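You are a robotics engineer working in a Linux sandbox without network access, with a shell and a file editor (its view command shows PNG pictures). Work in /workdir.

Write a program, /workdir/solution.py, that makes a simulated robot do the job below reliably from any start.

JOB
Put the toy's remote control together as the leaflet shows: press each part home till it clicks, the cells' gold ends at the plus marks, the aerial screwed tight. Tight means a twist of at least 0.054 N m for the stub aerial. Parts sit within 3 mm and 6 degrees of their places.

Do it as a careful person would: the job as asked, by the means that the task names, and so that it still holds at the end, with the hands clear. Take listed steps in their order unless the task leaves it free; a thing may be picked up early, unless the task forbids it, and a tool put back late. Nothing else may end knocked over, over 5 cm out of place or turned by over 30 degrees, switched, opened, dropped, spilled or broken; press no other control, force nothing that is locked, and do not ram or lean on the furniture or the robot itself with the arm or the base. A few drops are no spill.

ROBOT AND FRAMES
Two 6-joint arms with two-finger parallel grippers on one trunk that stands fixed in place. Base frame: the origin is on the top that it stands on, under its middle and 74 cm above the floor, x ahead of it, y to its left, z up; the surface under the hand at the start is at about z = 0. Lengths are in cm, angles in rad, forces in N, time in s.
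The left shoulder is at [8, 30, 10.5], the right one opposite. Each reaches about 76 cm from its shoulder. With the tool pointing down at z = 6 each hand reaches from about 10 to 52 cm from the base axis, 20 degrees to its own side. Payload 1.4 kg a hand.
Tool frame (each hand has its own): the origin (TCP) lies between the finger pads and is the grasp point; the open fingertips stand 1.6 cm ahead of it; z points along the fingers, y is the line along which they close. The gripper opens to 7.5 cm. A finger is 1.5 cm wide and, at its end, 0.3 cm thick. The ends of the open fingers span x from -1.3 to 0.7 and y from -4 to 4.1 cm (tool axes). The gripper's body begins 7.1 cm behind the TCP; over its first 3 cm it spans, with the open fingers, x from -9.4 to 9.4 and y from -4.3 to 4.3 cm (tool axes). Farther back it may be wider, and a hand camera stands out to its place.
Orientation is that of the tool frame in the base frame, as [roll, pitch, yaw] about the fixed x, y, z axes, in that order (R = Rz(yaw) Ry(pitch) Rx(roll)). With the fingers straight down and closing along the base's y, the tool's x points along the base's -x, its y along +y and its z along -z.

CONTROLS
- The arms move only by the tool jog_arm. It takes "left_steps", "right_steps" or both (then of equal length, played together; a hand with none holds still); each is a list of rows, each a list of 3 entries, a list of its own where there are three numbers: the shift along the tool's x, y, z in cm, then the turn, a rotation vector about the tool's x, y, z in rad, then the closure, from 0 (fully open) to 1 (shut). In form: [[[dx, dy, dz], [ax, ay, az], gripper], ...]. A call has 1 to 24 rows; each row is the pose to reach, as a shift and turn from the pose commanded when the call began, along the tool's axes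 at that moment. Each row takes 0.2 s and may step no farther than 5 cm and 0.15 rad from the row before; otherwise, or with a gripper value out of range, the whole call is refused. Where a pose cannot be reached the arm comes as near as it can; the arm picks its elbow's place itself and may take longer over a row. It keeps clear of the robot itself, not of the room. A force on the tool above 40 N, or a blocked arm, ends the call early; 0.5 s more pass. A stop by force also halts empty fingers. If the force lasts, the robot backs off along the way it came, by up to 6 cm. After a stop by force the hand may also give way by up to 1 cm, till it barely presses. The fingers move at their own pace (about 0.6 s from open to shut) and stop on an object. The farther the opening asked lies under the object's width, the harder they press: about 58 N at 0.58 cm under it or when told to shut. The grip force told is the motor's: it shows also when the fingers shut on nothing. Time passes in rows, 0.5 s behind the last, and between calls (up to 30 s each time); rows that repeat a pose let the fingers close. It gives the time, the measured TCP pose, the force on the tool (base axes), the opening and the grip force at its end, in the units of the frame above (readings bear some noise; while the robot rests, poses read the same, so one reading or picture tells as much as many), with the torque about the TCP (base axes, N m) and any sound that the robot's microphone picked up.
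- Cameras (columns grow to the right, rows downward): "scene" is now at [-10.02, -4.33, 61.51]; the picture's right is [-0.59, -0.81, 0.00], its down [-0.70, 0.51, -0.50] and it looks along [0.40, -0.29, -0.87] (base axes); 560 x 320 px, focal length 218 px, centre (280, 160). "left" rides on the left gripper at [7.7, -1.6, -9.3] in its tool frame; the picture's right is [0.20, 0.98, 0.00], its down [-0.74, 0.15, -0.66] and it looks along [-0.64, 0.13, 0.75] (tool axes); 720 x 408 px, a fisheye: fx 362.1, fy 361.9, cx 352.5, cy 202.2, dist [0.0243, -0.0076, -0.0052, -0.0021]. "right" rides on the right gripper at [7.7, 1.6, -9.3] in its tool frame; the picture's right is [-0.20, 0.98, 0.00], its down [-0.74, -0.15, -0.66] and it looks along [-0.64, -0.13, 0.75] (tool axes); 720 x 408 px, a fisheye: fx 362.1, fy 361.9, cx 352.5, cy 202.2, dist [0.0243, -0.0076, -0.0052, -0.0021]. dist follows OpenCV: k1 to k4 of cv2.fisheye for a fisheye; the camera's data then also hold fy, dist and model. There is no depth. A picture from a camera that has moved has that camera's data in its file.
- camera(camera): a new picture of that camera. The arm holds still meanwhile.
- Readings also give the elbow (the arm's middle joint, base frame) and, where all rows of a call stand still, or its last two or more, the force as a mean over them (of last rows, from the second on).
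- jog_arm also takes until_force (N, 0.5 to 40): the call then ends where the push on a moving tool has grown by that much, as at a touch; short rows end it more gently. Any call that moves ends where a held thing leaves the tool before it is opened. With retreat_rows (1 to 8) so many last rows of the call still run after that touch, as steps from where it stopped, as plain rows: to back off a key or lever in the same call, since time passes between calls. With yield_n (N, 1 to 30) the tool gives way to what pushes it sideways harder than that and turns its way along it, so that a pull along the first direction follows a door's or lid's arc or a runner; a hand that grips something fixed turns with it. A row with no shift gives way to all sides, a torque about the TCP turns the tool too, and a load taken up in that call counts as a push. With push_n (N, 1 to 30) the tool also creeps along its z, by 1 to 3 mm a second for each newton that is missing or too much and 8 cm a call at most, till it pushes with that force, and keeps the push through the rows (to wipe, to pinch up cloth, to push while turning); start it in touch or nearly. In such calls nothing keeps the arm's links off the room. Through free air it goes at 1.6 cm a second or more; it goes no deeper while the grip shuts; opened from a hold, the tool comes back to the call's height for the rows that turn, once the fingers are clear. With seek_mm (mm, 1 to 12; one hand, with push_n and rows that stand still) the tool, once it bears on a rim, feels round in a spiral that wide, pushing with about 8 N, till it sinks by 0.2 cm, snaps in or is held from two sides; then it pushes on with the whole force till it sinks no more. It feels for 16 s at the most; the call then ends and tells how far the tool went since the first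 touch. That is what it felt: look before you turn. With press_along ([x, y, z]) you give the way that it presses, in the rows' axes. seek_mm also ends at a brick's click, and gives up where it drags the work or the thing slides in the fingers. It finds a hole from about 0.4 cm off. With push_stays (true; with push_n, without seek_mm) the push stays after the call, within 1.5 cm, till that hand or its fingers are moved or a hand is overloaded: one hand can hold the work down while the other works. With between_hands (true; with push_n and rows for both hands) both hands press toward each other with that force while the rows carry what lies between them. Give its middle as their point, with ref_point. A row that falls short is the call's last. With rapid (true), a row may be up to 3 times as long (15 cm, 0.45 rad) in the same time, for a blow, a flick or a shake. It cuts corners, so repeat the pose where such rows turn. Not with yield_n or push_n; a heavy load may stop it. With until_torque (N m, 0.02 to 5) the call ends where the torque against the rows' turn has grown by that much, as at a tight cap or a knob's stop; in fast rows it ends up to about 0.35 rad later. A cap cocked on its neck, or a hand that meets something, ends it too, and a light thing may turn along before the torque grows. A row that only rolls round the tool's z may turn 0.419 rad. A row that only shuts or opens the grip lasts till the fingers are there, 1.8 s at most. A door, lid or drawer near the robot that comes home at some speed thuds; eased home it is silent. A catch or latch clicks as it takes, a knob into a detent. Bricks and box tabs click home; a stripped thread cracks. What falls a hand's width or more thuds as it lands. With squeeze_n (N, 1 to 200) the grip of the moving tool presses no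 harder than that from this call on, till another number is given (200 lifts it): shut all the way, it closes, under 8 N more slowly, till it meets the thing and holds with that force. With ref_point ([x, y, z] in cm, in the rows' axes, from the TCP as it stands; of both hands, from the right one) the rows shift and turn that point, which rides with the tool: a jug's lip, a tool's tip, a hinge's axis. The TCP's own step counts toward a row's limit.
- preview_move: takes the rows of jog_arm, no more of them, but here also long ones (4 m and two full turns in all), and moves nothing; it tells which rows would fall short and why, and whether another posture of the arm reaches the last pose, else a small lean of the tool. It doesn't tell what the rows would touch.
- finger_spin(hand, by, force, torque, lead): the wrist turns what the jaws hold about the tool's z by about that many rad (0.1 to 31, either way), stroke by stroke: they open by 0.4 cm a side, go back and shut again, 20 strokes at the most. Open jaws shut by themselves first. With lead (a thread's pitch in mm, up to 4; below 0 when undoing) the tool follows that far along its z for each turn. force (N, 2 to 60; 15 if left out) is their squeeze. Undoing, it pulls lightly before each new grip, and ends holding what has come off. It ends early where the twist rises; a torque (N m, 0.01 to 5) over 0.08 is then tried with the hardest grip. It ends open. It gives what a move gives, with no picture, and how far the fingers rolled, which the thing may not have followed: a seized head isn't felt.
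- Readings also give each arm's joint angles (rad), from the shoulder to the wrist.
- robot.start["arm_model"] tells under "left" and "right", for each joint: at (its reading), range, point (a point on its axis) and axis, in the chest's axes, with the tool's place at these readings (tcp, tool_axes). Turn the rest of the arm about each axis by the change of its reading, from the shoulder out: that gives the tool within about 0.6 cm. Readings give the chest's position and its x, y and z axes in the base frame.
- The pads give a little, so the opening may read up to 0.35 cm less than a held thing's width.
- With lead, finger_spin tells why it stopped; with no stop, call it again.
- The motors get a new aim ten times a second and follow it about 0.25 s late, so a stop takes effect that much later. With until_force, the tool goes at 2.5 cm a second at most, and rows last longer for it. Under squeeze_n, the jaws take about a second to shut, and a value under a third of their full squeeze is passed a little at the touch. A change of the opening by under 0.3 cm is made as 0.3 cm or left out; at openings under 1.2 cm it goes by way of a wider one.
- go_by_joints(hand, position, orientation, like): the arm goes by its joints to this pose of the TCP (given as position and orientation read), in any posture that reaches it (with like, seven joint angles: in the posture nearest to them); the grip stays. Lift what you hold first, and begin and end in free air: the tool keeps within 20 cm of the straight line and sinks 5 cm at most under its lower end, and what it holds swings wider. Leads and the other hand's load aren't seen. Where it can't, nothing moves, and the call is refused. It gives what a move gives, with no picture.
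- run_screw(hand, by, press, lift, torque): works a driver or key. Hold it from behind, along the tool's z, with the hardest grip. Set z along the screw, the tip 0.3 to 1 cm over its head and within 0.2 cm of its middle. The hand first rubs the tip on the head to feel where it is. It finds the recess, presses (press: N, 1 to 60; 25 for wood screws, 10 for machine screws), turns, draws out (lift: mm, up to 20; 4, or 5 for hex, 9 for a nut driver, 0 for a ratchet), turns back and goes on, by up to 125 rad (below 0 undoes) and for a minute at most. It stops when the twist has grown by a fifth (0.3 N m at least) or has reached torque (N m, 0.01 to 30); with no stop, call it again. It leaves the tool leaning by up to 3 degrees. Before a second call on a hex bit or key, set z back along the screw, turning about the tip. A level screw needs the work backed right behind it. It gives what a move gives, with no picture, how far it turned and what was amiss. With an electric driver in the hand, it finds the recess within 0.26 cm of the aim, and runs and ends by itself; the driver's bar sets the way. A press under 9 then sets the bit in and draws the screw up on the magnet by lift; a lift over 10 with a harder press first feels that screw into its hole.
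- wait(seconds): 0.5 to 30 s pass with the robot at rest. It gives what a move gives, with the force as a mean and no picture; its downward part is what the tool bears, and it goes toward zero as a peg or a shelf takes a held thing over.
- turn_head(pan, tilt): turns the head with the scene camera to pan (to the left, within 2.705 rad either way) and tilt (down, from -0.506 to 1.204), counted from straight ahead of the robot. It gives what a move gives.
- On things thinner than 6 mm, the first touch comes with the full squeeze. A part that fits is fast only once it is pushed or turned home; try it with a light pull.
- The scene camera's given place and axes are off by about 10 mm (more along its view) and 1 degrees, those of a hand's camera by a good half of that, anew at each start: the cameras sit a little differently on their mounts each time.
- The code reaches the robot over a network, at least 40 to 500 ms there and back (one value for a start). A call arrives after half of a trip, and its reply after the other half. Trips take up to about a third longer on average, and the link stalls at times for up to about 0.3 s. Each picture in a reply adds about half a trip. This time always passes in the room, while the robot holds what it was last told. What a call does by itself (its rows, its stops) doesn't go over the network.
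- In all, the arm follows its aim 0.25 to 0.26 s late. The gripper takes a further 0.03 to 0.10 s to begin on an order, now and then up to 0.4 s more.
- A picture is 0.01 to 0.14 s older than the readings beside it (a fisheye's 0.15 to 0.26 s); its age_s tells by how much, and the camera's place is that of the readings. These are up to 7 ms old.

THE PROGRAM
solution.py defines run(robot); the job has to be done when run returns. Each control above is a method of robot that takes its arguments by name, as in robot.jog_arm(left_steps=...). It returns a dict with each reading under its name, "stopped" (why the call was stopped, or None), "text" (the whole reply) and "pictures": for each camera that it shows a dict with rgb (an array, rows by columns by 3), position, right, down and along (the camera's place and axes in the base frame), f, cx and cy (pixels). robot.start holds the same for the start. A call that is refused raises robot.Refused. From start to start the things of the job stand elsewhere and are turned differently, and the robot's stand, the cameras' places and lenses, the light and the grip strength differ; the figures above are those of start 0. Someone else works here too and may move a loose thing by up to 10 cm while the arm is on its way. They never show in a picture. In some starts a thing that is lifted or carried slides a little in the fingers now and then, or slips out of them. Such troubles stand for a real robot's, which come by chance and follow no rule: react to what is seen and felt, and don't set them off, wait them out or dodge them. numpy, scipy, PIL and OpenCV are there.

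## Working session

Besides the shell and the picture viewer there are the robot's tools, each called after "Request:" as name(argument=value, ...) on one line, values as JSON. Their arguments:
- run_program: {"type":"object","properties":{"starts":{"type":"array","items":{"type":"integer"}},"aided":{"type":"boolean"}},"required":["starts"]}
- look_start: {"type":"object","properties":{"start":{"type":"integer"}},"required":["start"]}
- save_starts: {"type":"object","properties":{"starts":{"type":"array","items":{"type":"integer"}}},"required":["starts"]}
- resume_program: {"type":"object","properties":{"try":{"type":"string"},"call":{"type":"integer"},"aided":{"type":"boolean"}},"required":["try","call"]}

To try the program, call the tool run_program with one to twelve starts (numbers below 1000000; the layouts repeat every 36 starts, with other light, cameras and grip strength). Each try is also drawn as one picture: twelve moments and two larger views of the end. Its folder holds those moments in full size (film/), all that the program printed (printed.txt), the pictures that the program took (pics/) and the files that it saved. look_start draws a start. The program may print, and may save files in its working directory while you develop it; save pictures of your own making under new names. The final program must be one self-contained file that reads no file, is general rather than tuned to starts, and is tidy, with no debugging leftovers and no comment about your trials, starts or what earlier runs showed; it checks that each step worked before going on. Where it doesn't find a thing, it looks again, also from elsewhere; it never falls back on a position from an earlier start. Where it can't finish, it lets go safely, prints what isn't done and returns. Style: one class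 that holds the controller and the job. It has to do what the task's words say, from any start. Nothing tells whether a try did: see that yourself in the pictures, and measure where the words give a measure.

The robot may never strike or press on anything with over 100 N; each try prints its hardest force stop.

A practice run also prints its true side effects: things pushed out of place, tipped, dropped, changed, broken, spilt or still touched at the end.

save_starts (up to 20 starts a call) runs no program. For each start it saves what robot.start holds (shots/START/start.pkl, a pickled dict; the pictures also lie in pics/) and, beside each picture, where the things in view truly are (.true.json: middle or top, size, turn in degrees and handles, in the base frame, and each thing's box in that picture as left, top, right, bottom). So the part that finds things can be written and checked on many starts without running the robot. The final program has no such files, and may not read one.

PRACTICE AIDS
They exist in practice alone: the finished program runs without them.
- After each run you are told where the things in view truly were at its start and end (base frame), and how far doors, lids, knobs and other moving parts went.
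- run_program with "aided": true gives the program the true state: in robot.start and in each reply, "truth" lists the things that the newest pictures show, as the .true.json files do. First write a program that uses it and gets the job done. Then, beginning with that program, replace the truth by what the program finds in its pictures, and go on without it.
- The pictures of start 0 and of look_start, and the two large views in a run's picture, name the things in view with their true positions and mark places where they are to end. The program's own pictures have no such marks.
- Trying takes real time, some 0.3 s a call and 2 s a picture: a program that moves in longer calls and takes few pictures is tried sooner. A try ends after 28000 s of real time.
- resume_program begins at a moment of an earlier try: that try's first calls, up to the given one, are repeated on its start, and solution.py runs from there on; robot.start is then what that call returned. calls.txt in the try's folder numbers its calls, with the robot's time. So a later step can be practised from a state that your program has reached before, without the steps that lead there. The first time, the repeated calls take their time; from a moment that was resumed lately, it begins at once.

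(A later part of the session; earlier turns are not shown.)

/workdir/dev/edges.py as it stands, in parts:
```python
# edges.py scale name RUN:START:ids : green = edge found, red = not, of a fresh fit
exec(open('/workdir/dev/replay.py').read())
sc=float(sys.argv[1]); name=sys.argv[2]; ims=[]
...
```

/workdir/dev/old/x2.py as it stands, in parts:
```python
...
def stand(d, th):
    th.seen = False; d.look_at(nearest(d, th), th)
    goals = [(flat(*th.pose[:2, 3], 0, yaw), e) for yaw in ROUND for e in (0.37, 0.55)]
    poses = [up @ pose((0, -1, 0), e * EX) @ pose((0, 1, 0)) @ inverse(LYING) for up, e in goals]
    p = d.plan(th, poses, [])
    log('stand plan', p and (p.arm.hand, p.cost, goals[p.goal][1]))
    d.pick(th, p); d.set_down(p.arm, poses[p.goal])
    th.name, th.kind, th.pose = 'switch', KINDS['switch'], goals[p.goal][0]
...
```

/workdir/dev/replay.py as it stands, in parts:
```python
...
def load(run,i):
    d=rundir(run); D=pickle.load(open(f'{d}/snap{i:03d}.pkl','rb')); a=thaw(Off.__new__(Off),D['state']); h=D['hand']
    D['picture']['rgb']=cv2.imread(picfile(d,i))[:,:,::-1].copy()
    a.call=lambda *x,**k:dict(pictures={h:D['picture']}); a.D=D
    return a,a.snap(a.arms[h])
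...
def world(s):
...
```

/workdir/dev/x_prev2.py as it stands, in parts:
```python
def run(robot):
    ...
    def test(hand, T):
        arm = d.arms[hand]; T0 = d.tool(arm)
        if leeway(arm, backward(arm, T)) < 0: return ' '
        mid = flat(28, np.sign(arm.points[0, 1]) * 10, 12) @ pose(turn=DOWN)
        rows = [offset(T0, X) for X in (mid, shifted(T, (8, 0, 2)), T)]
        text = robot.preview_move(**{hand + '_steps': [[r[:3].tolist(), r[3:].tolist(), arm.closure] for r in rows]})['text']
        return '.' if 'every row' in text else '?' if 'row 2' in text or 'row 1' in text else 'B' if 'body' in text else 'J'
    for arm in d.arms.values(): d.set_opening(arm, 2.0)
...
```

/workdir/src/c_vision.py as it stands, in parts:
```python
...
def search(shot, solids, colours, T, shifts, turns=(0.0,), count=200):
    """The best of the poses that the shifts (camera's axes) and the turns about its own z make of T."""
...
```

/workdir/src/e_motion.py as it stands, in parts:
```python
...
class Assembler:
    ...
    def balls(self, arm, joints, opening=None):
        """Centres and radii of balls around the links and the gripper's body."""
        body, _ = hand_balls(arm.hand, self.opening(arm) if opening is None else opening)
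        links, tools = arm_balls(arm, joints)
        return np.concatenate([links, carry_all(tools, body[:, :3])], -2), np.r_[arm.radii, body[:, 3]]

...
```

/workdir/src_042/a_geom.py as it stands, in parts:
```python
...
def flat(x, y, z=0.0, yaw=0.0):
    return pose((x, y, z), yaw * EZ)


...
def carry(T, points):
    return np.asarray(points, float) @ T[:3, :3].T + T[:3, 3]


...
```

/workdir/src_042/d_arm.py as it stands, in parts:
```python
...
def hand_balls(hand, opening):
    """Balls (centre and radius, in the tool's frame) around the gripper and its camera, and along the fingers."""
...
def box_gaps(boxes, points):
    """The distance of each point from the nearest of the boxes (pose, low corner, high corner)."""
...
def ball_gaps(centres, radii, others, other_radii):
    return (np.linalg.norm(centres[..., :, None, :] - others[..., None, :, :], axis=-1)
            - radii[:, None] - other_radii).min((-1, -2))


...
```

```bash
cd /workdir; export OMP_NUM_THREADS=1; cat > dev/f_prev.py <<'E'
exec(open('/workdir/dev/replay.py').read())
import collections,re
D,arms=pickle.load(open('runs/046_start0/prev.pkl','rb')); D2,_=pickle.load(open('runs/043_start0/prev.pkl','rb'))
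a=world(0)
lab=lambda t:0 if 'every row' in t else 1 if "robot's body" in t else -1
print(collections.Counter(re.sub(r'[-\d.]+','#',d[5])[:110] for d in D).most_common(6))
rows=[]
for hand,op,q,T,g,t in D+D2:
    y=lab(t)
    if y<0: continue
    arm=a.arms[hand]; c,rad=a.balls(arm,q[None],op); c=c[0]; tips=hand_balls(hand,op)[1]
    M=np.vstack([c,carry(T,tips[:,:3])]); S=np.r_[rad,tips[:,3]]; rows.append((y,M,S,arm.points[0,:2],c,rad,T,q,op,t))
print(len(rows),sum(r[0] for r in rows))
pickle.dump(rows,open('/tmp/rows.pkl','wb'))
F=np.array([[r[0],(box_gaps(a.stand[:2],r[1][3:])-r[2][3:]).min(),(box_gaps([(flat(*r[3]),(-3.3,-10,0),(3.3,10,6.4))],r[1][13:])-r[2][13:]).min(),ball_gaps(r[1][16:],r[2][16:],r[4][:8],r[5][:8])] for r in rows])
for k,n in ((1,'column'),(2,'tall'),(3,'self')):
    o=[j for j in (1,2,3) if j!=k]; m=(F[:,o]>3.5).all(1)
    print(n,[(float(b),int(F[m&(F[:,k]>=b)&(F[:,k]<b+.5),0].sum()),int((m&(F[:,k]>=b)&(F[:,k]<b+.5)).sum())) for b in np.arange(-1.5,5,.5)])
E
python dev/f_prev.py
```

```text
[('every row is in reach', 592), ("right hand would fall short: row # (row #: the arm would meet the robot's body; short by # cm and # rad; no cl", 230), ("right hand would fall short: row #, #, #, #, #, #, # (row #: the arm would meet the robot's body; short by # c", 58), ("right hand would fall short: row #, #, #, #, #, #, #, # (row #: the arm would meet the robot's body; short by ", 40), ('right hand would fall short: row #, #, #, #, #, #, # (row #: joint # at its end (# is at the shoulder); short ', 29), ("right hand would fall short: row #, #, #, #, # (row #: the arm would meet the robot's body; short by # cm and ", 10)]
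1837 463
column [(-1.5, 17, 66), (-1.0, 10, 57), (-0.5, 12, 68), (0.0, 18, 74), (0.5, 9, 81), (1.0, 1, 78), (1.5, 3, 82), (2.0, 5, 92), (2.5, 4, 67), (3.0, 0, 55), (3.5, 4, 62), (4.0, 1, 27), (4.5, 0, 1)]
tall [(-1.5, 0, 1), (-1.0, 2, 3), (-0.5, 5, 6), (0.0, 1, 5), (0.5, 1, 14), (1.0, 0, 12), (1.5, 0, 10), (2.0, 1, 24), (2.5, 1, 26), (3.0, 1, 31), (3.5, 2, 37), (4.0, 0, 40), (4.5, 1, 15)]
self [(-1.5, 1, 1), (-1.0, 4, 5), (-0.5, 4, 6), (0.0, 5, 16), (0.5, 0, 18), (1.0, 0, 16), (1.5, 1, 26), (2.0, 1, 26), (2.5, 0, 17), (3.0, 1, 23), (3.5, 0, 28), (4.0, 0, 34), (4.5, 0, 7)]
```

```bash
cd /workdir; export OMP_NUM_THREADS=1; cat > /tmp/t.py <<'E'
exec(open('/workdir/dev/replay.py').read())
import re
rows=pickle.load(open('/tmp/rows.pkl','rb')); a=world(0)
first=lambda t:int(re.search(r'short: row (\d+)',t).group(1))
rows=[r for r in rows if r[0]==0 or first(r[9])>=8 or (first(r[9])==2 and 'row 2 (' in r[9])]
print(len(rows),sum(r[0] for r in rows))
def feats(r):
    g1=box_gaps(a.stand[:2],r[1][3:])-r[2][3:]; g2=box_gaps([(flat(*r[3]),(-3.3,-10,0),(3.3,10,6.4))],r[1][13:])-r[2][13:]
    D=np.linalg.norm(r[1][16:,None]-r[4][None,:8],axis=2)-r[2][16:,None]-r[5][:8]; i,j=np.unravel_index(D.argmin(),D.shape)
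    return [r[0],g1.min(),g2.min(),D.min(),g1.argmin()+3,g2.argmin()+13,i+16,j]
F=np.array([feats(r) for r in rows])
for k,n in ((1,'column'),(2,'tall'),(3,'self')):
    o=[j for j in (1,2,3) if j!=k]; m=(F[:,o]>2).all(1)
    print(n,[(float(b),int(F[m&(F[:,k]>=b)&(F[:,k]<b+.5),0].sum()),int((m&(F[:,k]>=b)&(F[:,k]<b+.5)).sum())) for b in np.arange(-1.5,5,.5)])
for r,f in zip(rows,F):
    if f[0] and f[1:4].min()>0.8: print(f[1:4].round(1),f[4:].astype(int),r[8],r[7].round(2),r[6][:3,3].round(1),re.search(r'short: (row [\d, ]+)',r[9]).group(1),re.search(r'short by ([\d.]+)',r[9]).group(1))
E
python /tmp/t.py
```

```text
1621 247
column [(-1.5, 2, 54), (-1.0, 1, 51), (-0.5, 5, 62), (0.0, 8, 64), (0.5, 0, 76), (1.0, 0, 78), (1.5, 0, 83), (2.0, 0, 88), (2.5, 1, 68), (3.0, 1, 59), (3.5, 0, 59), (4.0, 0, 26), (4.5, 0, 3)]
tall [(-1.5, 6, 8), (-1.0, 6, 7), (-0.5, 9, 12), (0.0, 2, 11), (0.5, 3, 21), (1.0, 1, 21), (1.5, 0, 22), (2.0, 1, 35), (2.5, 0, 38), (3.0, 0, 40), (3.5, 0, 50), (4.0, 1, 50), (4.5, 0, 23)]
self [(-1.5, 16, 16), (-1.0, 13, 15), (-0.5, 10, 16), (0.0, 7, 30), (0.5, 4, 31), (1.0, 0, 25), (1.5, 0, 32), (2.0, 0, 35), (2.5, 0, 24), (3.0, 1, 36), (3.5, 0, 41), (4.0, 0, 47), (4.5, 0, 24)]
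[2.7 4.1 7.5] [44 22 24  0] 2.5 [ 1.2  -0.14  2.58  0.68  1.06  1.16] [ 1.5 -9.6  1.9] row 9, 10  3.4
[11.5  2.1  0.9] [ 7 17 17  0] 5.0 [-0.98 -0.52  2.68  0.5   1.38  0.03] [ 19.9 -44.5   1.9] row 10  0.5
[5.8 1.7 0.8] [ 7 35 28  1] 5.0 [-1.73 -0.83  2.4   1.37  1.25 -1.17] [  5.7 -40.4  10. ] row 10  0.6
[10.2  1.1  2.4] [28 63 31  0] 7.5 [ 0.91 -0.21  2.43  1.13  1.46  0.47] [  9.7 -18.9   3.9] row 10  0.3
[3.2 2.3 3.4] [17 63 84  1] 7.5 [ 1.51 -0.42  2.24  1.48  1.79  1.97] [  6.6 -15.7  10. ] row 8, 9, 10  3.2
```

```bash
cd /workdir; export OMP_NUM_THREADS=1; cat >> /tmp/t.py <<'E'
print('side')
for r,f in sorted(zip(rows,F),key=lambda e:e[1][1]):
    p=r[1][int(f[4])]
    if f[2]>1.3 and f[3]>1 and (f[0] or p[0]<3 and f[1]<3.6 and f[4]==17): print(int(f[0]),f[1:4].round(1),int(f[4]),p.round(1),r[8],r[7].round(1))
E
python /tmp/t.py | sed -n '/side/,$p'
```

```text
side
0 [-2.8 15.7 17.3] 17 [ 1.   3.4 12. ] 2.5 [1.5 0.2 1.9 1.2 1.9 1.8]
0 [-2.8 17.1 16.3] 17 [ 1.  -3.4 23.6] 2.5 [-1.4 -0.1  1.9  1.3  1.5 -1.9]
0 [-2.7 15.4 16.4] 17 [ 1.5  3.2 10.8] 2.5 [-1.6  0.5  1.6  1.1  1.3 -0.4]
0 [-2.7 17.3 15.7] 17 [ 1.5  2.8 15.1] 2.5 [-1.5  0.5  1.5  1.2  1.4 -0.4]
0 [-2.6 17.  16.9] 17 [ 1.6 -2.3 13.2] 2.5 [1.5 0.5 1.6 1.1 1.7 0.5]
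0 [-2.5 11.4 14.4] 17 [ 1.7 -3.4 13.6] 2.5 [-1.4 -0.   2.2  0.8  1.5 -1.9]
0 [-2.5 13.9 13.5] 17 [ 1.7  2.5 23.5] 2.5 [-1.3 -0.4  2.1  1.2  1.5 -1.8]
0 [-2.5 13.1 15.9] 17 [ 0.3  3.7 13.4] 2.5 [1.4 0.1 2.1 1.  1.6 1.8]
0 [-2.3 23.6 19.7] 17 [-2.  -3.9 23.6] 2.5 [-1.4  0.2  1.6  1.2  1.6 -1.3]
0 [-2.3 18.2 20.8] 17 [ 1.9  1.9 15.6] 2.5 [1.3 0.1 2.  0.8 1.5 1.2]
0 [-2.3 11.5 10.2] 17 [ 1.6 -3.9 25.3] 2.5 [ 1.2 -0.3  2.1  1.3  1.3  1.8]
0 [-2.3 22.8 15.5] 17 [ 1.5  3.9 13. ] 2.5 [1.5 0.8 1.2 1.3 1.5 0.5]
0 [-2.3 19.8 21.7] 17 [ 1.9  2.3 13.6] 2.5 [1.3 0.3 1.8 1.  1.5 1. ]
0 [-2.2 17.3 16.7] 17 [ 2.   1.5 11.6] 2.5 [-1.6  0.6  1.5  1.   1.8 -0.1]
0 [-2.2 26.  20.3] 17 [ 2.   1.9 23.9] 2.5 [1.5 0.2 1.4 0.9 1.5 0.3]
0 [-2.   9.8 12.8] 17 [ 2.2  4.1 18.6] 2.5 [-1.2 -0.   2.   1.3  1.6 -1.4]
0 [-2.  24.5 20.6] 17 [-0.8 -4.2 16.5] 2.5 [-1.5  0.5  1.4  1.1  1.5 -0.6]
0 [-2.  18.3 19.4] 17 [ 0.8  4.2 10.4] 2.5 [1.5 0.3 1.7 1.2 2.1 1.6]
0 [-1.8 21.4 14.3] 17 [-0.4 -4.4 23.6] 2.5 [1.5 0.3 1.5 1.3 1.4 0.5]
0 [-1.8 24.  16.7] 17 [ 1.6 -4.4 27.1] 2.5 [1.4 0.1 1.5 1.2 1.5 0.5]
0 [-1.7  4.8  7.5] 17 [-2.5  4.5 11.6] 2.5 [-1.5 -0.3  2.5  0.8  1.5 -1.9]
0 [-1.7 21.5 19.1] 17 [ 0.1 -4.5 15.1] 2.5 [-1.4  0.5  1.5  1.3  1.5 -1.1]
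0 [-1.7  8.4 12.2] 17 [ 2.5  4.4 10.9] 2.5 [-1.2  0.1  2.2  1.1  1.5 -1.3]
0 [-1.7 12.3 16.2] 17 [ 2.3  4.5 12.4] 2.5 [-1.3  0.3  2.   1.   1.6 -0.9]
0 [-1.7  9.4 12.2] 17 [ 1.8  4.5 18.2] 2.5 [-1.2 -0.1  2.1  1.3  1.6 -1.5]
0 [-1.6 16.  18.2] 17 [ 2.6 -1.6 14.2] 2.5 [1.3 0.4 1.8 1.2 1.6 0.9]
0 [-1.6 12.8 14.4] 17 [ 1.6  4.6 18.5] 2.5 [-1.2 -0.2  2.2  0.9  1.7 -1.2]
0 [-1.6 24.5 19.7] 17 [-2.5  4.6 14.8] 2.5 [1.5 0.6 1.4 1.2 1.4 0.8]
0 [-1.6 23.8 20.4] 17 [-2.9  4.6 11.9] 2.5 [1.6 0.5 1.5 1.2 1.8 1. ]
0 [-1.6 22.3 24.1] 17 [-1.3  4.6  8.9] 2.5 [1.5 0.3 1.9 0.7 1.8 1.1]
0 [-1.6 20.  18.7] 17 [ 2.6 -3.5 18.3] 2.5 [-1.3  0.3  1.6  1.3  1.5 -1.2]
0 [-1.5 12.9 15.7] 17 [ 1.8  4.7 11.6] 2.5 [-1.4  0.   2.   1.   1.2 -1.2]
0 [-1.4  8.7  9.1] 17 [-1.4 -4.8 17.3] 2.5 [ 1.5 -0.4  2.3  1.1  1.8  1.9]
0 [-1.4 11.3 13.4] 17 [ 2.6  4.6 19.1] 2.5 [-1.4 -0.1  1.9  1.5  1.1 -1.7]
0 [-1.4 12.5 15.3] 17 [-0.3  4.8 13.6] 2.5 [-1.3  0.   2.2  0.8  1.6 -1.1]
0 [-1.4 12.  13.6] 17 [ 2.8  0.4 18.4] 2.5 [ 1.3 -0.1  2.   1.2  1.6  1.8]
0 [-1.3  2.8  6.7] 17 [ 2.9 -2.6 12.3] 7.5 [ 1.2 -0.   2.4  1.   1.3  1.7]
0 [-1.3 18.1 15. ] 17 [ 2.9  0.9 12.8] 2.5 [-1.5  0.6  1.4  1.2  1.6 -0.3]
0 [-1.3 17.5 17.5] 17 [ 2.9 -0.3 21.3] 2.5 [-1.3  0.   1.7  1.3  1.3 -1.5]
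0 [-1.3 21.3 18.1] 17 [ 2.8 -4.6 23.9] 2.5 [ 1.4 -0.   1.6  1.3  2.1  0.9]
1 [-1.3 10.2 14.1] 43 [ 2.  -3.6  1.2] 5.0 [1.2 0.6 2.  1.2 1.  0.9]
0 [-1.2 10.5 10. ] 17 [ 1.   5.  23.6] 2.5 [-1.3 -0.4  2.1  1.4  1.5 -1.9]
0 [-1.2 14.6 17.1] 17 [ 0.4 -5.  13.2] 2.5 [1.4 0.3 1.9 1.1 1.7 0.8]
0 [-1.2 27.3 16.2] 17 [ 3.   2.6 25.1] 2.5 [1.5 0.4 1.1 1.3 1.8 0.5]
0 [-1.1 17.5 17.7] 17 [ 2.5  5.  23.5] 2.5 [-1.2 -0.1  1.9  1.1  1.7 -1. ]
1 [-1.1 15.5 12.2] 21 [ 3.6  4.5 12.5] 5.0 [ 1.6  0.5  1.6  1.4  1.7 -0.6]
0 [-1.1  6.5  7.9] 17 [-2.5  5.1 15.6] 2.5 [-1.5 -0.4  2.4  0.9  1.5 -1.9]
0 [-1.1 13.4 16.8] 17 [ 1.9 -5.1 10.1] 2.5 [1.5 0.2 2.  0.7 1.8 0.5]
0 [-1.1 24.8 19.4] 17 [-0.9 -5.1 23.6] 2.5 [-1.4  0.3  1.5  1.3  1.6 -1.2]
0 [-1.1  8.2 10.6] 17 [-4.2 -5.1 16. ] 2.5 [ 1.5 -0.2  2.3  1.1  1.5  1.6]
0 [-1.1 14.7 15.4] 17 [ 2.6 -5.1 17.8] 2.5 [1.4 0.3 1.7 1.3 1.7 0.8]
0 [-1.  22.9 18.5] 17 [ 2.5 -5.1 15. ] 2.5 [-1.4  0.6  1.4  1.3  1.5 -1. ]
0 [-1.  11.3 10.5] 17 [ 0.5 -5.2 24.8] 2.5 [ 1.3 -0.4  2.1  1.3  1.4  1.7]
0 [-1.  23.6 19.1] 17 [ 0.8  5.2 10.9] 2.5 [1.5 0.7 1.3 1.3 1.7 0.8]
0 [-1.  12.5 13.1] 17 [-2.   5.2 23.6] 2.5 [-1.4 -0.3  2.   1.3  1.6 -1.6]
0 [-1.  12.2 13.5] 17 [-3.2 -5.2 23.5] 2.5 [ 1.4 -0.2  1.9  1.4  1.6  1.6]
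0 [-0.9 24.9 18.7] 17 [-2.8  5.3 13.6] 2.5 [1.6 0.7 1.3 1.2 1.5 0.6]
0 [-0.8 11.7 14.1] 17 [ 0.   5.4 11.7] 2.5 [-1.5 -0.2  2.2  0.9  1.2 -1.2]
1 [-0.8  2.9  2. ] 13 [ 5.6 -4.4 25.7] 5.0 [ 1.6  0.   2.2  1.2  1.6 -0.2]
0 [-0.8 16.6 18.8] 17 [ 3.   5.2 15.4] 2.5 [1.3 0.2 1.9 1.1 1.6 1.6]
0 [-0.8 10.4 13.2] 17 [-0.6 -5.4 18.1] 2.5 [1.3 0.  2.  1.3 1.6 1.3]
0 [-0.6  9.1 11.1] 17 [ 2.3 -5.6 15.7] 2.5 [ 1.3 -0.3  2.2  1.2  1.9  1.6]
0 [-0.5 11.5 14.4] 17 [ 1.1  5.7 15.4] 2.5 [-1.3  0.   2.1  1.1  1.5 -1.1]
0 [-0.5 24.4 19.1] 17 [ 0.   5.7 23.9] 2.5 [1.4 0.3 1.5 1.3 1.5 1.3]
0 [-0.4 23.5 19.5] 17 [ 2.  -5.8 15.4] 2.5 [-1.4  0.5  1.4  1.3  1.5 -1. ]
0 [-0.4 25.4 17.3] 17 [ 1.   5.8 15.3] 2.5 [1.5 0.7 1.2 1.3 1.6 0.7]
0 [-0.3 11.3 14. ] 17 [ 2.4 -5.9 12.5] 2.5 [ 1.3 -0.1  2.1  1.   1.9  1.2]
0 [-0.3  9.6 10.8] 17 [-2.8 -5.9 18.6] 2.5 [ 1.4 -0.3  2.3  1.1  1.6  1.6]
1 [-0.3 15.  11.8] 17 [ 3.9 -4.3 16.2] 2.5 [1.4 0.6 1.6 1.4 1.3 0.4]
1 [-0.3  4.8  4. ] 13 [ 6.1 -2.8 21.4] 5.0 [ 1.6  0.2  2.3  1.   2.  -0.3]
1 [-0.3 12.9 10.9] 17 [ 3.9 -3.9 14.1] 2.5 [1.4 0.7 1.6 1.5 1.4 0.4]
0 [-0.3 19.4 18.6] 17 [ 2.4  5.9 15.3] 2.5 [1.3 0.4 1.6 1.3 1.6 1.4]
1 [-0.3  4.1  6.4] 20 [ 4.5 -3.3 14.7] 5.0 [ 1.6 -0.2  2.4  0.8  1.4 -0.7]
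0 [-0.2 14.  16.1] 17 [ 2.5 -6.  14. ] 2.5 [1.4 0.1 2.  0.8 1.4 0.4]
0 [-0.2  7.2 10.6] 17 [ 1.8 -6.  17.9] 2.5 [ 1.2 -0.1  2.1  1.4  1.6  1.4]
0 [-0.2 26.4 18.2] 17 [ 1.7  6.  17.7] 2.5 [1.4 0.6 1.2 1.2 1.6 0.7]
0 [-0.1  7.1  8.1] 17 [-0.4 -6.1 20.2] 2.5 [ 1.3 -0.3  2.3  1.1  1.3  1.6]
0 [-0.1 24.6 17.8] 17 [-0.2 -6.1 10.6] 2.5 [-1.5  0.8  1.2  1.4  1.4 -0.8]
0 [-0.1  8.4 11.6] 17 [ 1.1 -6.1 11.6] 2.5 [ 1.2 -0.1  2.4  0.8  1.5  1.2]
1 [-0.   2.3  2.8] 12 [ 6.4 -3.5 24.1] 2.5 [ 1.6  0.3  2.2  1.2  1.7 -0.1]
0 [ 0.  14.5 17.3] 17 [ 2.4  6.2 15.5] 2.5 [ 1.4 -0.   2.2  0.8  1.7  2. ]
0 [ 0.  22.3 21.8] 17 [-2.4  6.2 15.6] 2.5 [1.5 0.3 1.7 1.  1.5 1.3]
0 [0.  3.5 5. ] 17 [-3.3 -6.2 13.6] 2.5 [ 1.5 -0.4  2.5  1.   1.6  2. ]
1 [0.  3.6 6.4] 23 [ 4.8 -3.5 11.9] 2.5 [ 1.5 -0.1  2.3  0.7  1.5  0.1]
0 [ 0.  20.6 19.6] 17 [ 0.5 -6.2 15.2] 2.5 [-1.4  0.4  1.6  1.2  1.6 -1.4]
1 [ 0.1 10.6 14.2] 13 [ 6.5 -1.3 26.2] 5.0 [ 1.6  0.1  2.1  1.   1.8 -1.1]
0 [0.1 4.6 9. ] 17 [ 1.9 -6.3 13.9] 5.0 [1.1 0.  2.4 0.9 1.1 1.3]
1 [0.1 4.2 3.6] 21 [ 4.9 -4.3  7.6] 2.5 [ 1.4  0.3  2.2  1.2  1.4 -0.2]
0 [ 0.1 16.3 18. ] 17 [ 2.1  6.3 18.5] 2.5 [ 1.4 -0.   2.   0.9  1.7  1.9]
1 [0.2 9.8 9.2] 10 [ 6.6 -2.1 30.3] 7.5 [ 1.6  0.6  1.7  1.4  1.9 -0.5]
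1 [ 0.2  9.8 13.5] 35 [ 3.4 -4.7  0.5] 5.0 [1.4 0.2 2.1 1.  1.5 0.8]
0 [ 0.4  9.2 13.1] 17 [ 2.1  6.6 10.9] 2.5 [-1.3  0.2  2.1  1.1  1.5 -1.1]
1 [ 0.4  9.  12.1] 20 [ 5.2 -2.8 12. ] 5.0 [ 1.5  0.1  2.1  1.2  1.6 -1.5]
1 [ 0.4 13.3 14.8] 21 [5.2 2.5 9.8] 7.5 [ 1.5  0.5  1.7  1.4  1.8 -0.9]
1 [ 0.4 11.4 12.2] 10 [ 6.8 -4.9 33.1] 7.5 [1.5 0.5 1.8 1.1 1.8 0. ]
0 [ 0.5 12.1 15.4] 17 [ 1.6  6.7 12.9] 2.5 [-1.4  0.2  2.   1.1  1.4 -0.9]
0 [0.5 4.4 6.9] 17 [-3.1  6.7 13.1] 2.5 [-1.4 -0.2  2.4  1.1  1.6 -1.7]
0 [0.6 6.5 8.8] 17 [-3.3  6.8 13.6] 2.5 [-1.4 -0.4  2.5  0.8  1.6 -1.6]
0 [ 0.7 27.9 19.1] 17 [-2.  -6.9 18.5] 2.5 [-1.5  0.6  1.2  1.1  1.8 -0.7]
0 [ 0.8 16.  19.5] 17 [ 1.9  7.  11.6] 2.5 [1.4 0.2 2.  0.8 1.6 1.8]
0 [ 0.9 25.6 18.4] 17 [ 1.9  7.1 11.6] 2.5 [1.5 0.8 1.2 1.1 1.5 0.6]
0 [ 1.1 25.  19. ] 17 [-2.8 -7.3 18.5] 2.5 [-1.5  0.5  1.4  1.3  1.6 -1.2]
0 [ 1.1  9.5 11.8] 17 [ 0.7 -7.3 16. ] 2.5 [ 1.2 -0.2  2.3  0.9  1.5  1.1]
0 [ 1.2  8.3 11.9] 17 [ 0.7  7.4 17.6] 2.5 [-1.3  0.2  2.   1.3  1.8 -0.9]
0 [ 1.3 26.2 21.7] 17 [-1.3  7.5 11.6] 2.5 [1.5 0.7 1.4 1.  1.5 0.8]
0 [ 1.3 22.1 19.3] 17 [ 1.3 -7.5 11.5] 2.5 [-1.4  0.5  1.5  1.3  1.4 -1.4]
0 [ 1.5 13.1 13.5] 17 [-2.4  7.7 23.1] 2.5 [-1.4 -0.3  2.1  1.2  1.6 -1.4]
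0 [1.6 3.7 4.4] 17 [-1.  -7.8 15.6] 2.5 [ 1.4 -0.6  2.5  1.   1.7  1.9]
0 [ 1.8 25.4 23.6] 17 [-1.2 -8.  11.6] 2.5 [-1.4  0.5  1.7  0.8  1.7 -1.1]
0 [1.8 7.2 8.3] 17 [-1.5 -8.  15.2] 2.5 [ 1.6 -0.4  2.3  1.2  2.   1.8]
0 [ 1.8  8.8 10.1] 17 [-0.6  8.  18.6] 2.5 [-1.3 -0.3  2.2  1.1  1.6 -1.4]
0 [ 2.  10.6 13.4] 17 [ 1.  -8.2 15.6] 2.5 [ 1.3 -0.1  2.2  1.   1.5  0.9]
0 [ 2.1  7.3 10.8] 17 [-0.9 -8.3 17.6] 2.5 [1.4 0.  2.  1.4 1.7 1.2]
0 [ 2.1 24.4 23.2] 17 [ 0.8 -8.3 13.6] 2.5 [-1.4  0.4  1.7  0.8  1.7 -1.2]
0 [ 2.1 27.9 18.8] 17 [-0.1  8.3 15.6] 2.5 [1.5 0.7 1.1 1.2 1.5 0.7]
0 [ 2.1 26.7 20.6] 17 [-0.  -8.3 11.5] 2.5 [-1.4  0.7  1.3  1.1  1.6 -1. ]
0 [ 2.1  9.1 12.3] 17 [ 0.5  8.3 13.3] 2.5 [-1.3  0.   2.2  1.   1.5 -1. ]
0 [2.2 1.8 3.3] 17 [-0.2 -8.4 13.6] 2.5 [ 1.3 -0.5  2.6  1.   1.6  1.9]
0 [ 2.2 23.5 19.4] 17 [ 0.9  8.4 15.3] 2.5 [1.4 0.5 1.5 1.3 1.6 1.3]
0 [2.2 5.8 6.4] 17 [ 1.5  8.4 18.8] 2.5 [-1.2 -0.6  2.4  1.1  1.6 -1.7]
0 [ 2.3 10.1 10.5] 17 [-0.8  8.5 22.3] 2.5 [-1.4 -0.5  2.2  1.3  1.4 -1.6]
0 [2.4 3.6 6.8] 17 [ 0.8 -8.6 11.5] 2.5 [ 1.2 -0.3  2.5  0.9  1.6  1.4]
0 [2.5 6.3 5.7] 17 [-4.8 -8.7 19.1] 2.5 [ 1.6 -0.6  2.4  1.1  1.6  2. ]
0 [ 2.5 11.5 13.3] 17 [ 2.  -8.7 18.5] 2.5 [ 1.2 -0.2  2.2  1.   1.4  0.9]
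0 [ 2.6 21.2 18.7] 17 [ 2.9  8.8 17.9] 2.5 [1.3 0.3 1.6 1.3 1.6 1.7]
1 [2.7 4.1 7.5] 44 [ 3.3 -8.   1.7] 2.5 [ 1.2 -0.1  2.6  0.7  1.1  1.2]
0 [2.7 2.9 4.7] 17 [ 0.7 -8.9 13.5] 2.5 [ 1.2 -0.6  2.6  0.8  1.6  1.6]
0 [ 2.8  8.2 11. ] 17 [ 2.4  9.  15.4] 2.5 [-1.2 -0.1  2.2  1.1  1.5 -1. ]
0 [2.9 5.9 9.8] 17 [ 1.7 -9.1 15.3] 2.5 [1.2 0.  2.1 1.3 1.6 1.1]
0 [ 2.9 10.4 11.6] 17 [ 2.5  9.1 23.6] 2.5 [-1.1 -0.3  2.1  1.3  1.6 -1.2]
0 [ 3.  28.5 20.3] 17 [-1.5  9.2 23.5] 2.5 [1.4 0.4 1.4 1.2 1.5 1.3]
0 [3.2 5.5 7.3] 17 [-2.3 -9.4 15.6] 2.5 [ 1.4 -0.4  2.4  1.   1.6  1.5]
1 [3.2 2.3 3.4] 17 [-1.7 -9.4 17. ] 7.5 [ 1.5 -0.4  2.2  1.5  1.8  2. ]
0 [3.2 1.7 2.5] 17 [-1.1 -9.4 14.8] 2.5 [ 1.4 -0.5  2.5  1.3  1.6  2. ]
0 [ 3.3 24.  19.7] 17 [ 2.   9.5 15.4] 2.5 [1.4 0.5 1.5 1.2 1.6 1.4]
```

```bash
cd /workdir; sed -n '/^STEP 10/,$p' runs/045_start122/log.txt | grep -A9 "rows must" | cut -c1-170 | head -14; sed -n '/^STEP 13/,$p' runs/045_start131/log.txt | grep -v " loc .*case q\|   miss\|(True\|  at " | cut -c1-135 | head -62; grep -h "station" runs/045_start*/log.txt | cut -c1-12,13- | awk '{gsub(/[(),\[\]]/," "); printf "%.1f %.1f %s %s %.1f | ",$3,$4,$5,$6,$7}' | cut -c1-900
```

```text
   TROUBLE c759 jog_arm was refused: the rows must be a list of 1 to 24 entries
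      at call:925 < call:2092 < jog:934 < jog:2164 < bear:1421 < run_down:1690 < tighten:1986 < fit_part:2003
 loc 766 l case q0.80 s0.71 n1230 [20.39, 1.97, 0.05, 0.31, -0.15, 59.57] e0.7 0.6s
   TROUBLE c767 a pose is out of reach
      at travel:1040 < tighten:1982 < fit_part:2003
 loc 770 l case q0.80 s0.69 n1255 [20.44, 1.98, 0.04, 0.24, -0.08, 59.56] e0.6 0.3s
   TROUBLE c771 a pose is out of reach
      at travel:1040 < tighten:1982 < fit_part:2003
 loc 775 l case q0.80 s0.71 n1258 [20.45, 1.95, 0.05, 0.24, -0.0, 59.51] e0.6 0.3s
   TROUBLE c776 a pose is out of reach
STEP 13 battery cover CHECKPOINT 1586
 loc 1589 r battery cover q0.76 s0.80 n295 [36.01, -22.8, -0.29, -0.75, -0.01, -58.3] e0.8 0.2s
   plan c1589 ('battery cover', 'right', (0.6000000000000001), (0.0))
 loc 1592 r battery cover q0.85 s0.85 n338 [35.95, -22.81, -0.08, -2.55, -1.96, -57.91] e0.8 0.2s
 loc 1596 r battery cover q0.74 s0.80 n321 [35.91, -22.86, -0.21, -3.4, -2.3, -57.58] e0.8 0.2s
   touch c1599 15.41 -20.46 0.46 -176.66 14.33 100.11 F -0.4 0.5 3.4 o 3.97
   floor c1599 0.1491277950010219
 loc 1596 r battery cover q0.74 s0.81 n327 [35.87, -22.76, -0.09, -3.61, -1.94, -57.74] e0.8 0.0s
   grip c1604 2.27 58.9 [0.0, 0.8, 0.5]
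   hold c1604 [-0.0, 0.0, 0.01] [0.4, -0.1, -0.1]
 held 1607 battery cover () q0.75 s0.64 n155 d [-0.01, -0.02, -0.0] [0.4, -0.3, -0.4] open 2.27
 held 1609 battery cover () q0.90 s0.72 n194 d [0.01, -0.0, -0.0] [0.3, 0.0, -0.1] open 2.27
 held 1611 battery cover () q0.85 s0.70 n170 d [0.01, 0.02, -0.01] [-0.7, -0.1, 0.1] open 2.27
 held 1613 battery cover () q0.87 s0.70 n166 d [0.01, 0.0, -0.01] [0.1, -0.0, -0.0] open 2.27
 held 1615 battery cover () q0.90 s0.68 n195 d [-0.01, -0.01, 0.01] [0.4, -0.1, -0.1] open 2.27
   touch c1617 0.13 -1.9 2.33 0.05 -0.24 -0.24 F -0.9 -0.1 4.9 o 2.27
 held 1618 battery cover () q0.87 s0.70 n166 d [-0.02, 0.01, -0.01] [-0.4, -0.2, 0.0] open 2.27
   TAP c1618 0.06 -1.84 2.35 0.51 -0.13 0.32 F -0.9 -0.1 4.9 o 2.27
      truth [([-0.17, -1.79, 3.2], [2.4, 3.9], 0, 6)]
   touch c1620 0.05 -1.94 2.33 0.23 0.04 0.26 F -0.5 -1.7 3.1 o 2.27
 held 1621 battery cover () q0.87 s0.69 n187 d [-0.01, -0.01, 0.01] [0.4, -0.3, -0.2] open 2.27
   TAP c1621 0.1 -1.94 2.31 -0.29 -0.65 0.1 F -0.5 -1.7 3.1 o 2.27
      truth [([-0.08, -1.84, 3.1], [2.4, 3.9], 0, 6)]
   touch c1623 -0.06 -2.01 1.73 -0.34 -0.01 0.08 F 0.9 -1.2 5.6 o 2.27
 held 1624 battery cover () q0.89 s0.68 n184 d [-0.0, 0.0, 0.0] [-0.0, -0.1, -0.0] open 2.27
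   TAP c1624 -0.06 -2.03 1.73 -0.36 0.19 0.19 F 0.9 -1.2 5.6 o 2.27
      truth [([-0.26, -1.98, 2.6], [1.8, 3.4], 0, 6)]
   touch c1626 -0.08 -2.01 1.74 -0.31 0.06 -0.2 F -0.4 0.5 4.7 o 2.27
 held 1627 battery cover () q0.89 s0.69 n183 d [-0.0, 0.0, -0.0] [0.1, 0.1, -0.0] open 2.27
   TAP c1627 -0.05 -2.05 1.73 -0.21 0.02 -0.17 F -0.4 0.5 4.7 o 2.27
      truth [([-0.26, -1.98, 2.6], [1.8, 3.4], 0, 6)]
   touch c1629 0.09 -1.85 2.29 0.41 -0.38 -0.04 F -1.1 -0.4 4.5 o 2.27
 held 1630 battery cover () q0.86 s0.70 n165 d [0.02, 0.01, -0.01] [-0.4, -0.0, 0.1] open 2.27
   TAP c1630 0.06 -1.86 2.31 0.75 -0.23 -0.04 F -1.1 -0.4 4.5 o 2.27
      truth [([-0.13, -1.7, 3.1], [2.4, 3.9], 0, 6)]
   touch c1632 0.05 -1.9 2.3 0.41 -0.06 0.0 F 0.1 -1.0 6.3 o 2.27
 held 1633 battery cover () q0.88 s0.70 n167 d [-0.02, -0.0, -0.0] [-0.0, -0.3, -0.1] open 2.27
   TAP c1633 0.06 -1.89 2.33 0.35 -0.52 -0.0 F 0.1 -1.0 6.3 o 2.27
      truth [([-0.17, -1.79, 3.1], [2.4, 3.9], 0, 6)]
   touch c1635 0.02 -1.93 2.31 -0.32 0.0 0.02 F 0.3 -0.2 6.6 o 2.27
 held 1636 battery cover () q0.90 s0.69 n186 d [-0.04, -0.01, -0.0] [0.1, -0.6, -0.1] open 2.27
   TAP c1636 0.06 -1.95 2.29 -0.4 -0.44 0.12 F 0.3 -0.2 6.6 o 2.27
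      truth [([-0.17, -1.79, 3.2], [2.4, 3.9], 0, 5)]
   touch c1638 -0.0 -1.94 2.25 -0.11 0.08 -0.01 F 0.1 -1.0 6.5 o 2.27
 held 1639 battery cover () q0.91 s0.69 n187 d [-0.02, -0.01, 0.0] [-0.1, -0.5, 0.0] open 2.27
   TAP c1639 -0.02 -1.94 2.27 -0.16 -0.48 -0.05 F 0.1 -1.0 6.5 o 2.27
      truth [([-0.22, -1.88, 3.2], [2.4, 3.9], 0, 5)]
   touch c1641 -0.07 -2.03 1.67 -0.15 0.1 0.11 F -0.8 0.3 4.6 o 2.27
 held 1642 battery cover () q0.90 s0.68 n173 d [-0.01, 0.0, -0.0] [-0.1, -0.0, -0.0] open 2.27
   TAP c1642 -0.03 -2.04 1.65 0.19 -0.04 0.05 F -0.8 0.3 4.6 o 2.27
      truth [([-0.26, -1.98, 2.6], [1.7, 3.4], 0, 5)]
   tips c1654 [-0.07, -0.04, -0.8] [0.0, -0.4, 0.3]
   touch c1655 -0.26 -1.9 2.89 179.74 0.44 -0.32 F -0.3 -1.5 4.0 o 0.0
   press c1656 -0.38 -1.84 2.82 179.81 0.67 -0.32 F -0.8 0.4 9.3 o 0.0
   press c1657 -0.32 -1.83 2.74 -179.96 0.65 -0.21 F -0.8 0.8 13.5 o 0.0
   press c1658 -0.35 -1.81 2.69 -179.84 0.65 -0.21 F -0.6 1.2 18.0 o 0.0
   press c1659 -0.37 -1.77 2.6 -179.79 0.59 -0.32 F -1.3 -0.8 23.5 o 0.0
   press c1660 -0.34 -1.59 2.41 -179.38 0.51 -0.32 F -0.4 -0.6 27.3 o 0.0
   press c1661 -0.35 -1.51 2.05 -178.82 0.36 -0.33 F 0.0 0.2 29.8 o 0.0
   press c1662 -0.27 -1.86 2.94 179.9 0.14 -0.33 F -0.4 -1.1 1.7 o 0.0
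   seat c1667 ('battery cover', (0.94), (0.66), ([-0.28, -0.07, -0.02, -0.04, -0.  ,  0.  ]))
 loc 1673 r case None 1.5s
0.5 0.2 24. -4. 0.5 | 4.6 1.3 12. -8. 0.5 | 2.0 0.0 20. 2. 1.0 | 13.6 0.0 24. 0. 2.6 | 15.6 0.0 24. 0. 2.6 | 15.9 0.0 24. 0. 2.6 | 17.6 0.0 24. 0. 2.6 | 18.0 0.0 24. 0. 2.6 | 18.5 0.0 24. 0. 2.6 | 20.3 0.0 24. 0. 2.6 | 22.0 0.0 24. 0. 2.6 | 22.3 0.0 24. 0. 2.6 | 22.6 0.0 24. 0. 2.6 | 23.4 0.0 24. 0. 2.6 | 24.0 0.0 24. 0. 2.6 | 18.7 0.3 16. 0. 1.6 | 1.7 0.0 24. 4. -0.5 | 1.6 0.0 24. 0. -2.6 | 1.9 0.0 26. -2. 0.0 | 0.2 0.0 24. 4. -0.5 | 8.7 0.5 12. -8. 0.5 | 
```

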